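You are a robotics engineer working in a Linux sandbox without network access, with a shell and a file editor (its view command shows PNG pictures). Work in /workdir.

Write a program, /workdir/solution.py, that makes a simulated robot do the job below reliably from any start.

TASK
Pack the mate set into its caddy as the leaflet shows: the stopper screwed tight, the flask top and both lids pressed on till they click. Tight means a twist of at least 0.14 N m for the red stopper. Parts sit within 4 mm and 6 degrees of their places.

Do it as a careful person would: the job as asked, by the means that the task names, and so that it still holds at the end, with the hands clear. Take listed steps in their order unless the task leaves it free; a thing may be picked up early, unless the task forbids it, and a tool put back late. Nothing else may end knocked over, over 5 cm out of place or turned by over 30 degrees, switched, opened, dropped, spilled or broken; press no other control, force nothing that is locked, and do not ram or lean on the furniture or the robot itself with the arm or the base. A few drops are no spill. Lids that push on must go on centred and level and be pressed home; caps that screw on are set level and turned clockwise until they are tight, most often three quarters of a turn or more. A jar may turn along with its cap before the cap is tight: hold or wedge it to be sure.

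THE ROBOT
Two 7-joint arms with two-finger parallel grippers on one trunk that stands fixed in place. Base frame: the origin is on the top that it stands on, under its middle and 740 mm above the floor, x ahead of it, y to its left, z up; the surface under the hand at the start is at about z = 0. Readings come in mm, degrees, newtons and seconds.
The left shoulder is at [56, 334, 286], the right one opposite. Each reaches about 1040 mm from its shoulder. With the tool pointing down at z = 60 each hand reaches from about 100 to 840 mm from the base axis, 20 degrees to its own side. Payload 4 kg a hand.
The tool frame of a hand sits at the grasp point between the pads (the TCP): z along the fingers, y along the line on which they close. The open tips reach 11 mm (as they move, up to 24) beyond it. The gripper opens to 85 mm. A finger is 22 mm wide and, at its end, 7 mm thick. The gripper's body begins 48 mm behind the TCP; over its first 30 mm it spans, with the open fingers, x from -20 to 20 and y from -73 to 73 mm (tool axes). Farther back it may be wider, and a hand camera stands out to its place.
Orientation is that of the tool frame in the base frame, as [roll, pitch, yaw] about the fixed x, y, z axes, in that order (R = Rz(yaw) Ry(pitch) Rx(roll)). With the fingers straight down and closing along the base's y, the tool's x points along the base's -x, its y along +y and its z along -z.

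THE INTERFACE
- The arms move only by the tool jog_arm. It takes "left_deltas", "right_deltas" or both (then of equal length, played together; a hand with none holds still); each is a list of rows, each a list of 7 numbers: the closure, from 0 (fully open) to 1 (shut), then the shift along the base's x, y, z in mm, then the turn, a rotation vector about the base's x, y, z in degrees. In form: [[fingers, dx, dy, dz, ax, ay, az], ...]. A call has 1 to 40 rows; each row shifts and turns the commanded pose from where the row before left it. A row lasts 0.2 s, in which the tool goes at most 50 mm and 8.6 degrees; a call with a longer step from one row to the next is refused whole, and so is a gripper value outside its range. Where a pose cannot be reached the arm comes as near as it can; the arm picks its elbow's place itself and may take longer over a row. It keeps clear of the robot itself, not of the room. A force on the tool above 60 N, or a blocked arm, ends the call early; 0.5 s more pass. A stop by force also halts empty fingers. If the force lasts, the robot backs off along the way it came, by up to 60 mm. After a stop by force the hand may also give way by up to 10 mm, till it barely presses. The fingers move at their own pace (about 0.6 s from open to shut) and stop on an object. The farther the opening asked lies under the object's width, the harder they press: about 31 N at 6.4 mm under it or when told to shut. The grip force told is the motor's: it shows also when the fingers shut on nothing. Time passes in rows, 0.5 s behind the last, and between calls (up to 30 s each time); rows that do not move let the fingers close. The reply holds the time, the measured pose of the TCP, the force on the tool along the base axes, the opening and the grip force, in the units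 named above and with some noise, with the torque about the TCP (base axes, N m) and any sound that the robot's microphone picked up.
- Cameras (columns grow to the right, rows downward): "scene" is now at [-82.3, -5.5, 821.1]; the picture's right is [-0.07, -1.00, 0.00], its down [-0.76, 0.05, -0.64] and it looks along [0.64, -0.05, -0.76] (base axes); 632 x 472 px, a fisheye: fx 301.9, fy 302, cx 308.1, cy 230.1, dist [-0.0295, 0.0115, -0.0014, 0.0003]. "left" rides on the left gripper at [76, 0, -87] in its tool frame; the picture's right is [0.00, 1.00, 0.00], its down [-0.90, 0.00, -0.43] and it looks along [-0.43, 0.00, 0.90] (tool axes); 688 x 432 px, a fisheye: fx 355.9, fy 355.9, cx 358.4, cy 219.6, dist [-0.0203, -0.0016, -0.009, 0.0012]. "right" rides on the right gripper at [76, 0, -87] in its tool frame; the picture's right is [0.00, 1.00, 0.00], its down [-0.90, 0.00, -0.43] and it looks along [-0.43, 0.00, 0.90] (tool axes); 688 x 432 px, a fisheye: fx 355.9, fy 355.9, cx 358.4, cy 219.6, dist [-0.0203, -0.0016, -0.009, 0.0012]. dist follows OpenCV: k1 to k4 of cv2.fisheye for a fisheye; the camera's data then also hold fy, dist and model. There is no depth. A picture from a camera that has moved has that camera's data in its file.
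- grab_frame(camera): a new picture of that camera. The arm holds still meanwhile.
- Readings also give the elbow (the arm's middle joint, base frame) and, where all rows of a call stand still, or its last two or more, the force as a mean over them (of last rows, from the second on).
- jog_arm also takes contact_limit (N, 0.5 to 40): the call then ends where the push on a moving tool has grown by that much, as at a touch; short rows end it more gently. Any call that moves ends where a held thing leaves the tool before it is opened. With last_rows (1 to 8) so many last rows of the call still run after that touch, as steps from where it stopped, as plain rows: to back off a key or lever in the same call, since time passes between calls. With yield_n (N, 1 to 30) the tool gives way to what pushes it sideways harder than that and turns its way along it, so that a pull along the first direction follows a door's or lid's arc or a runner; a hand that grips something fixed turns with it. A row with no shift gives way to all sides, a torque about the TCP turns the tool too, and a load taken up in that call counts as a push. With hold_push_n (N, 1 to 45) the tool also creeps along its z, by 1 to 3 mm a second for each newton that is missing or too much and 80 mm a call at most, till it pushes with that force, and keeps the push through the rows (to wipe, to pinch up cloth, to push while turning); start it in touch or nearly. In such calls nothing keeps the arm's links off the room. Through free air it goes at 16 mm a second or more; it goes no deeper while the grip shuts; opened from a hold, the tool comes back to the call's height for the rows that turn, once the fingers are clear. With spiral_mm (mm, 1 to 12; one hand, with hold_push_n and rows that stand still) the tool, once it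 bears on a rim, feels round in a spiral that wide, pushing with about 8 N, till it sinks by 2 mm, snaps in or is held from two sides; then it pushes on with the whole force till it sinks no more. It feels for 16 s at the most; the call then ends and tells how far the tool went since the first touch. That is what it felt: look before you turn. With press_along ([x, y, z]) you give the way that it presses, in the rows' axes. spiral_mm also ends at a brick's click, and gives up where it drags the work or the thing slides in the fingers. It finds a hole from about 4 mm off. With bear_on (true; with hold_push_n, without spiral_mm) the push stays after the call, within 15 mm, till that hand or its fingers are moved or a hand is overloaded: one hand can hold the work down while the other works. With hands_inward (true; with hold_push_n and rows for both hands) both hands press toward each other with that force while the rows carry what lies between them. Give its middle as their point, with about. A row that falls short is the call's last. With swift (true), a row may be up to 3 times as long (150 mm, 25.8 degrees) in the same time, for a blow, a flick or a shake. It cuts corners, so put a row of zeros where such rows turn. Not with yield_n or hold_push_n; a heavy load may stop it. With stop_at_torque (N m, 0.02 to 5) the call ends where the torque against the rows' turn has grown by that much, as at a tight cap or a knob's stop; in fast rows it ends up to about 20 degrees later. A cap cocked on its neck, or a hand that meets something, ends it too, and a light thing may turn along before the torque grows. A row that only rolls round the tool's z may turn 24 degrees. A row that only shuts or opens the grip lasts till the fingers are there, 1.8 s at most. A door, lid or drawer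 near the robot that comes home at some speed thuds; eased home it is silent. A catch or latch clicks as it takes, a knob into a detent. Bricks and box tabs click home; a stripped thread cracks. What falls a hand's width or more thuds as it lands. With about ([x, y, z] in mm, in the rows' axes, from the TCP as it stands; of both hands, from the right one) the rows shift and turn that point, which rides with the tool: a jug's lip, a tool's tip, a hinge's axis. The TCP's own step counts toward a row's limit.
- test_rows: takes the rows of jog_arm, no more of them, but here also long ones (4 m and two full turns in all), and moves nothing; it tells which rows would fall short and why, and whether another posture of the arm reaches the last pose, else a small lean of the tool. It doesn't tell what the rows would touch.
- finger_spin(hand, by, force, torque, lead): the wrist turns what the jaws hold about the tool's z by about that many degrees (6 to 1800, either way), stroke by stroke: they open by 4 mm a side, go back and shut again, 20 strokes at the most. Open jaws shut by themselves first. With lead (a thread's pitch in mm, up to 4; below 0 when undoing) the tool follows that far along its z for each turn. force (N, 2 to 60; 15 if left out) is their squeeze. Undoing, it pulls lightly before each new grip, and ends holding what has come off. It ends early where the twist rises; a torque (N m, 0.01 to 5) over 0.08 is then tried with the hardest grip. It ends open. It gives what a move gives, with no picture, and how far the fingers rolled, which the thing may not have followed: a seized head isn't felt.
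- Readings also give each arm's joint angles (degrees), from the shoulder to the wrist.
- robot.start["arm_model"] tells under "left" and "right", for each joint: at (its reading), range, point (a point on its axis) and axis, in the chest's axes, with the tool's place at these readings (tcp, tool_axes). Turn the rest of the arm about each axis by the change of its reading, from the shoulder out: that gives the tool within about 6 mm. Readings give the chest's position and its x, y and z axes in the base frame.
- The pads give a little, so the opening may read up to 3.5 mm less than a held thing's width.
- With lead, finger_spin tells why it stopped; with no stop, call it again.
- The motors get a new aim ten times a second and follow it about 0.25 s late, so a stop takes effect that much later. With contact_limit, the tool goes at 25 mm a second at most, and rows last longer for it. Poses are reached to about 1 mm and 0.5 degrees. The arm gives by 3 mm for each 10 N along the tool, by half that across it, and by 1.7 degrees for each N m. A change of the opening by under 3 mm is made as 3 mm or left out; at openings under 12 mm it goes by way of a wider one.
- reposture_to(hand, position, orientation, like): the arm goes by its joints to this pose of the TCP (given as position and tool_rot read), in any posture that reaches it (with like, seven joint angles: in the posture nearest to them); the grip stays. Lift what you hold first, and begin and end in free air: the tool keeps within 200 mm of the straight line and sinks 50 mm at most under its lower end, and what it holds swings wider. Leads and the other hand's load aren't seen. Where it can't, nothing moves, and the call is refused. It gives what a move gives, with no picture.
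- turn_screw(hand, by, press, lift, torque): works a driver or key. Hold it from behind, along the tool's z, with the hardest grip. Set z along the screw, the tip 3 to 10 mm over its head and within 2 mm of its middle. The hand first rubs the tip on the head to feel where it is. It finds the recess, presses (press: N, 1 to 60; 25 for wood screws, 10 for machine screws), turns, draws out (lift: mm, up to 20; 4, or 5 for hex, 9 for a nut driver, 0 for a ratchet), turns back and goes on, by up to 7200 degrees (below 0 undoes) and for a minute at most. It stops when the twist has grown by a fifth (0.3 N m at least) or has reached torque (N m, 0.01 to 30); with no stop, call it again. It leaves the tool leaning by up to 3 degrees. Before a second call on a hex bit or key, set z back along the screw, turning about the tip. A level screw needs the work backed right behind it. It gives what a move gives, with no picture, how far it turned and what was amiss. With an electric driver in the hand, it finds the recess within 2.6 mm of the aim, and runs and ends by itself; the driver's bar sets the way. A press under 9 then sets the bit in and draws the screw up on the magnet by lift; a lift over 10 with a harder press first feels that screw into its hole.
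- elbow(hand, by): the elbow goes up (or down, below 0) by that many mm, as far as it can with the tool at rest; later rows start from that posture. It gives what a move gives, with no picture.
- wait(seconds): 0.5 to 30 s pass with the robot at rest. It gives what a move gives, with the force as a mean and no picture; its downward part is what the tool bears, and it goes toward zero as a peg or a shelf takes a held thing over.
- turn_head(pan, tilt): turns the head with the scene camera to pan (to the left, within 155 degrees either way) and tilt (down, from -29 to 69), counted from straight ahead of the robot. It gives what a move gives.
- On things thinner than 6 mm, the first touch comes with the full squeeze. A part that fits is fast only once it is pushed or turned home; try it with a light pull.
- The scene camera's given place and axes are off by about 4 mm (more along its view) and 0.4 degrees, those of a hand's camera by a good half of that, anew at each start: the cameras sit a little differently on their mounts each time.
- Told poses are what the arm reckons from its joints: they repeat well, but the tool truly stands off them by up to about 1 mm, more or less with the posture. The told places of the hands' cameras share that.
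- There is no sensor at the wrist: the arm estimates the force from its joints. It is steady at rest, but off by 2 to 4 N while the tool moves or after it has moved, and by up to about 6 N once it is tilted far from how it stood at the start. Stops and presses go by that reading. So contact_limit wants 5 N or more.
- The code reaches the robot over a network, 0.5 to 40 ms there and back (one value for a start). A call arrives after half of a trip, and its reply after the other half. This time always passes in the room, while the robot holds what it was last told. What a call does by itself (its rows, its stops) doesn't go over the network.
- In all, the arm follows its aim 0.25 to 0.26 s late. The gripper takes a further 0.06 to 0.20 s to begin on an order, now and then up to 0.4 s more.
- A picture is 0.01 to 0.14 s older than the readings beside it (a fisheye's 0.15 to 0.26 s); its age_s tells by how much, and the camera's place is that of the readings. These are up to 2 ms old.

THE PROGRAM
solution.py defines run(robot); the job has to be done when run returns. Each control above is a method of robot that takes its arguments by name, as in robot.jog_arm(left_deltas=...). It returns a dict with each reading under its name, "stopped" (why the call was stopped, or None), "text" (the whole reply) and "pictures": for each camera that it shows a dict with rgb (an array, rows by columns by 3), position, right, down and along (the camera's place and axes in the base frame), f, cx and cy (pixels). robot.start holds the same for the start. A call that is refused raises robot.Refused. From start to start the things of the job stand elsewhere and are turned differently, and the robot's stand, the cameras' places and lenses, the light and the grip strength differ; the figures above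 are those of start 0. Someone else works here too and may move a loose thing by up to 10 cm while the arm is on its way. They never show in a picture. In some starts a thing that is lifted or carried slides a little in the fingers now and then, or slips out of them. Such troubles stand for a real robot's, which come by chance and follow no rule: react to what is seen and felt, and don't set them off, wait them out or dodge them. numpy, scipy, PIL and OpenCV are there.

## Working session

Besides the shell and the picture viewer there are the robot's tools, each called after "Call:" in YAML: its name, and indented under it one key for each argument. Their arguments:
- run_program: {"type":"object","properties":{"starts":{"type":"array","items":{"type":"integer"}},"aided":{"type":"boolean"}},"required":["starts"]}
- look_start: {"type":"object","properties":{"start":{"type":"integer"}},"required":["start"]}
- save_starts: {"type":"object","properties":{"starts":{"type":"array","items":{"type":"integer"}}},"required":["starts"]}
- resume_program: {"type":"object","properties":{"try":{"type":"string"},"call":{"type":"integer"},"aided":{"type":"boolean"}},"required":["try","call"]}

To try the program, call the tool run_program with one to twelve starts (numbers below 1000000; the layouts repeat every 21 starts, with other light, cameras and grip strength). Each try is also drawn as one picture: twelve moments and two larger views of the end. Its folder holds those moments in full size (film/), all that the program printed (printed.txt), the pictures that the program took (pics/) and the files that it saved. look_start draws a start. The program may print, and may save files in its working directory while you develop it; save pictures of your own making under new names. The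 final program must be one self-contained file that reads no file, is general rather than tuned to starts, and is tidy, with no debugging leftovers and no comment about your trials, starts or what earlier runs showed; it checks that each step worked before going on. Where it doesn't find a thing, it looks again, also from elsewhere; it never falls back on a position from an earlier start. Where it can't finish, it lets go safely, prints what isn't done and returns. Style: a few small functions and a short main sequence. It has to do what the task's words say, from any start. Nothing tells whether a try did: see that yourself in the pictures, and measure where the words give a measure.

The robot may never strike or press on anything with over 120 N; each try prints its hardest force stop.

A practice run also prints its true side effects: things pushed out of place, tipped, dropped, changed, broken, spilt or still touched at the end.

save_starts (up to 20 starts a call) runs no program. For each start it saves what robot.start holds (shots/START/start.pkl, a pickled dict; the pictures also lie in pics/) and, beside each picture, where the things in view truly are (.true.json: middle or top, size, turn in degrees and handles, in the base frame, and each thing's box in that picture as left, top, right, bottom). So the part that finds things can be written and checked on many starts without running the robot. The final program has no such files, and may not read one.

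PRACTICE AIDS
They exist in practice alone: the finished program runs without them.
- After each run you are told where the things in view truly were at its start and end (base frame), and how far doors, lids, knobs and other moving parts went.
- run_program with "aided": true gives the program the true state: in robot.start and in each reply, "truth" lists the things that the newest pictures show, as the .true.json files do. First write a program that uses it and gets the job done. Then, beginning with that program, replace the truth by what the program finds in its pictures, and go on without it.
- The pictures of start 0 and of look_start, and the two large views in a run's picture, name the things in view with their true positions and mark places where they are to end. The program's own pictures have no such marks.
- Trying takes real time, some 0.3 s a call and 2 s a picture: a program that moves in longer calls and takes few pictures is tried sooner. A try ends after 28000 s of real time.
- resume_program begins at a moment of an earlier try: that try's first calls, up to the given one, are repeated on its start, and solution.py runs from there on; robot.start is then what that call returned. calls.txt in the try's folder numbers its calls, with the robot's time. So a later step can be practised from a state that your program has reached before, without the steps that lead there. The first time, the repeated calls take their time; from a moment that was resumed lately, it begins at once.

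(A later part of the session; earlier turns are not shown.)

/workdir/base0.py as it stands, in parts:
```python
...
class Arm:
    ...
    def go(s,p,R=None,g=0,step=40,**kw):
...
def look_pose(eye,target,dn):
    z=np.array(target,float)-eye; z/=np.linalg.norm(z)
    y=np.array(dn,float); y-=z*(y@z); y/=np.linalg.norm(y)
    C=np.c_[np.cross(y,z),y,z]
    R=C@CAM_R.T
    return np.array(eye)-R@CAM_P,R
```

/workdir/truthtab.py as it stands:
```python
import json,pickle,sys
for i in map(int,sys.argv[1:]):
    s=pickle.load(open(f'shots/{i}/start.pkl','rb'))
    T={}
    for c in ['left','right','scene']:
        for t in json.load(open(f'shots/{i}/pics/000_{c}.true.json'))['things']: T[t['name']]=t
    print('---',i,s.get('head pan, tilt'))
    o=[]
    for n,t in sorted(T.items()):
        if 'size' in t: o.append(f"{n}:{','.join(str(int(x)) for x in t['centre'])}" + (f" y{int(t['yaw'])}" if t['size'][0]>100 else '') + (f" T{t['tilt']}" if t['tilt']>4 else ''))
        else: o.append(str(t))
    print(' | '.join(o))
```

View /workdir/runs/002_start0/film.png

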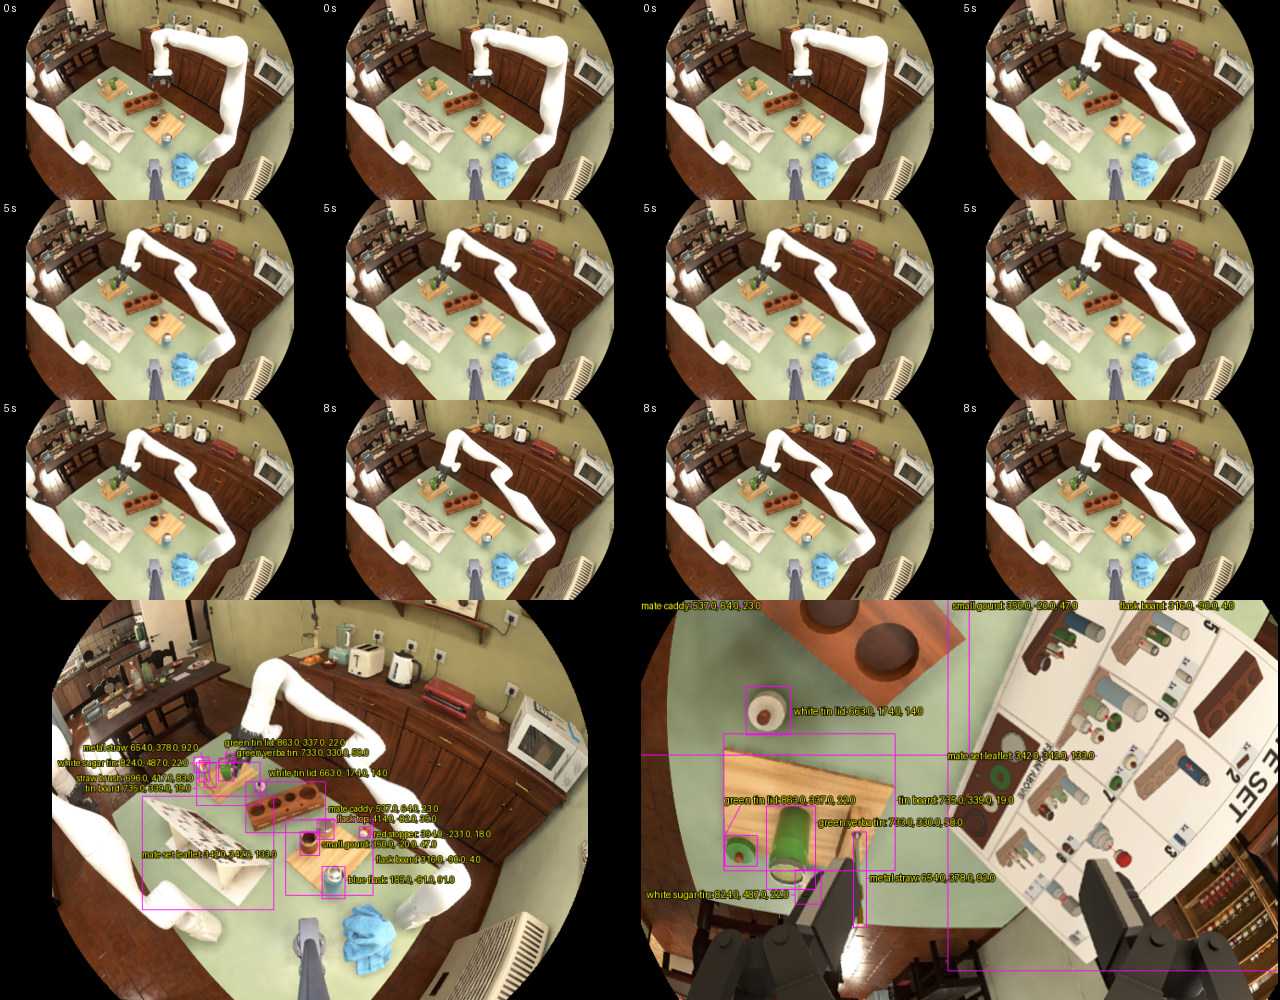

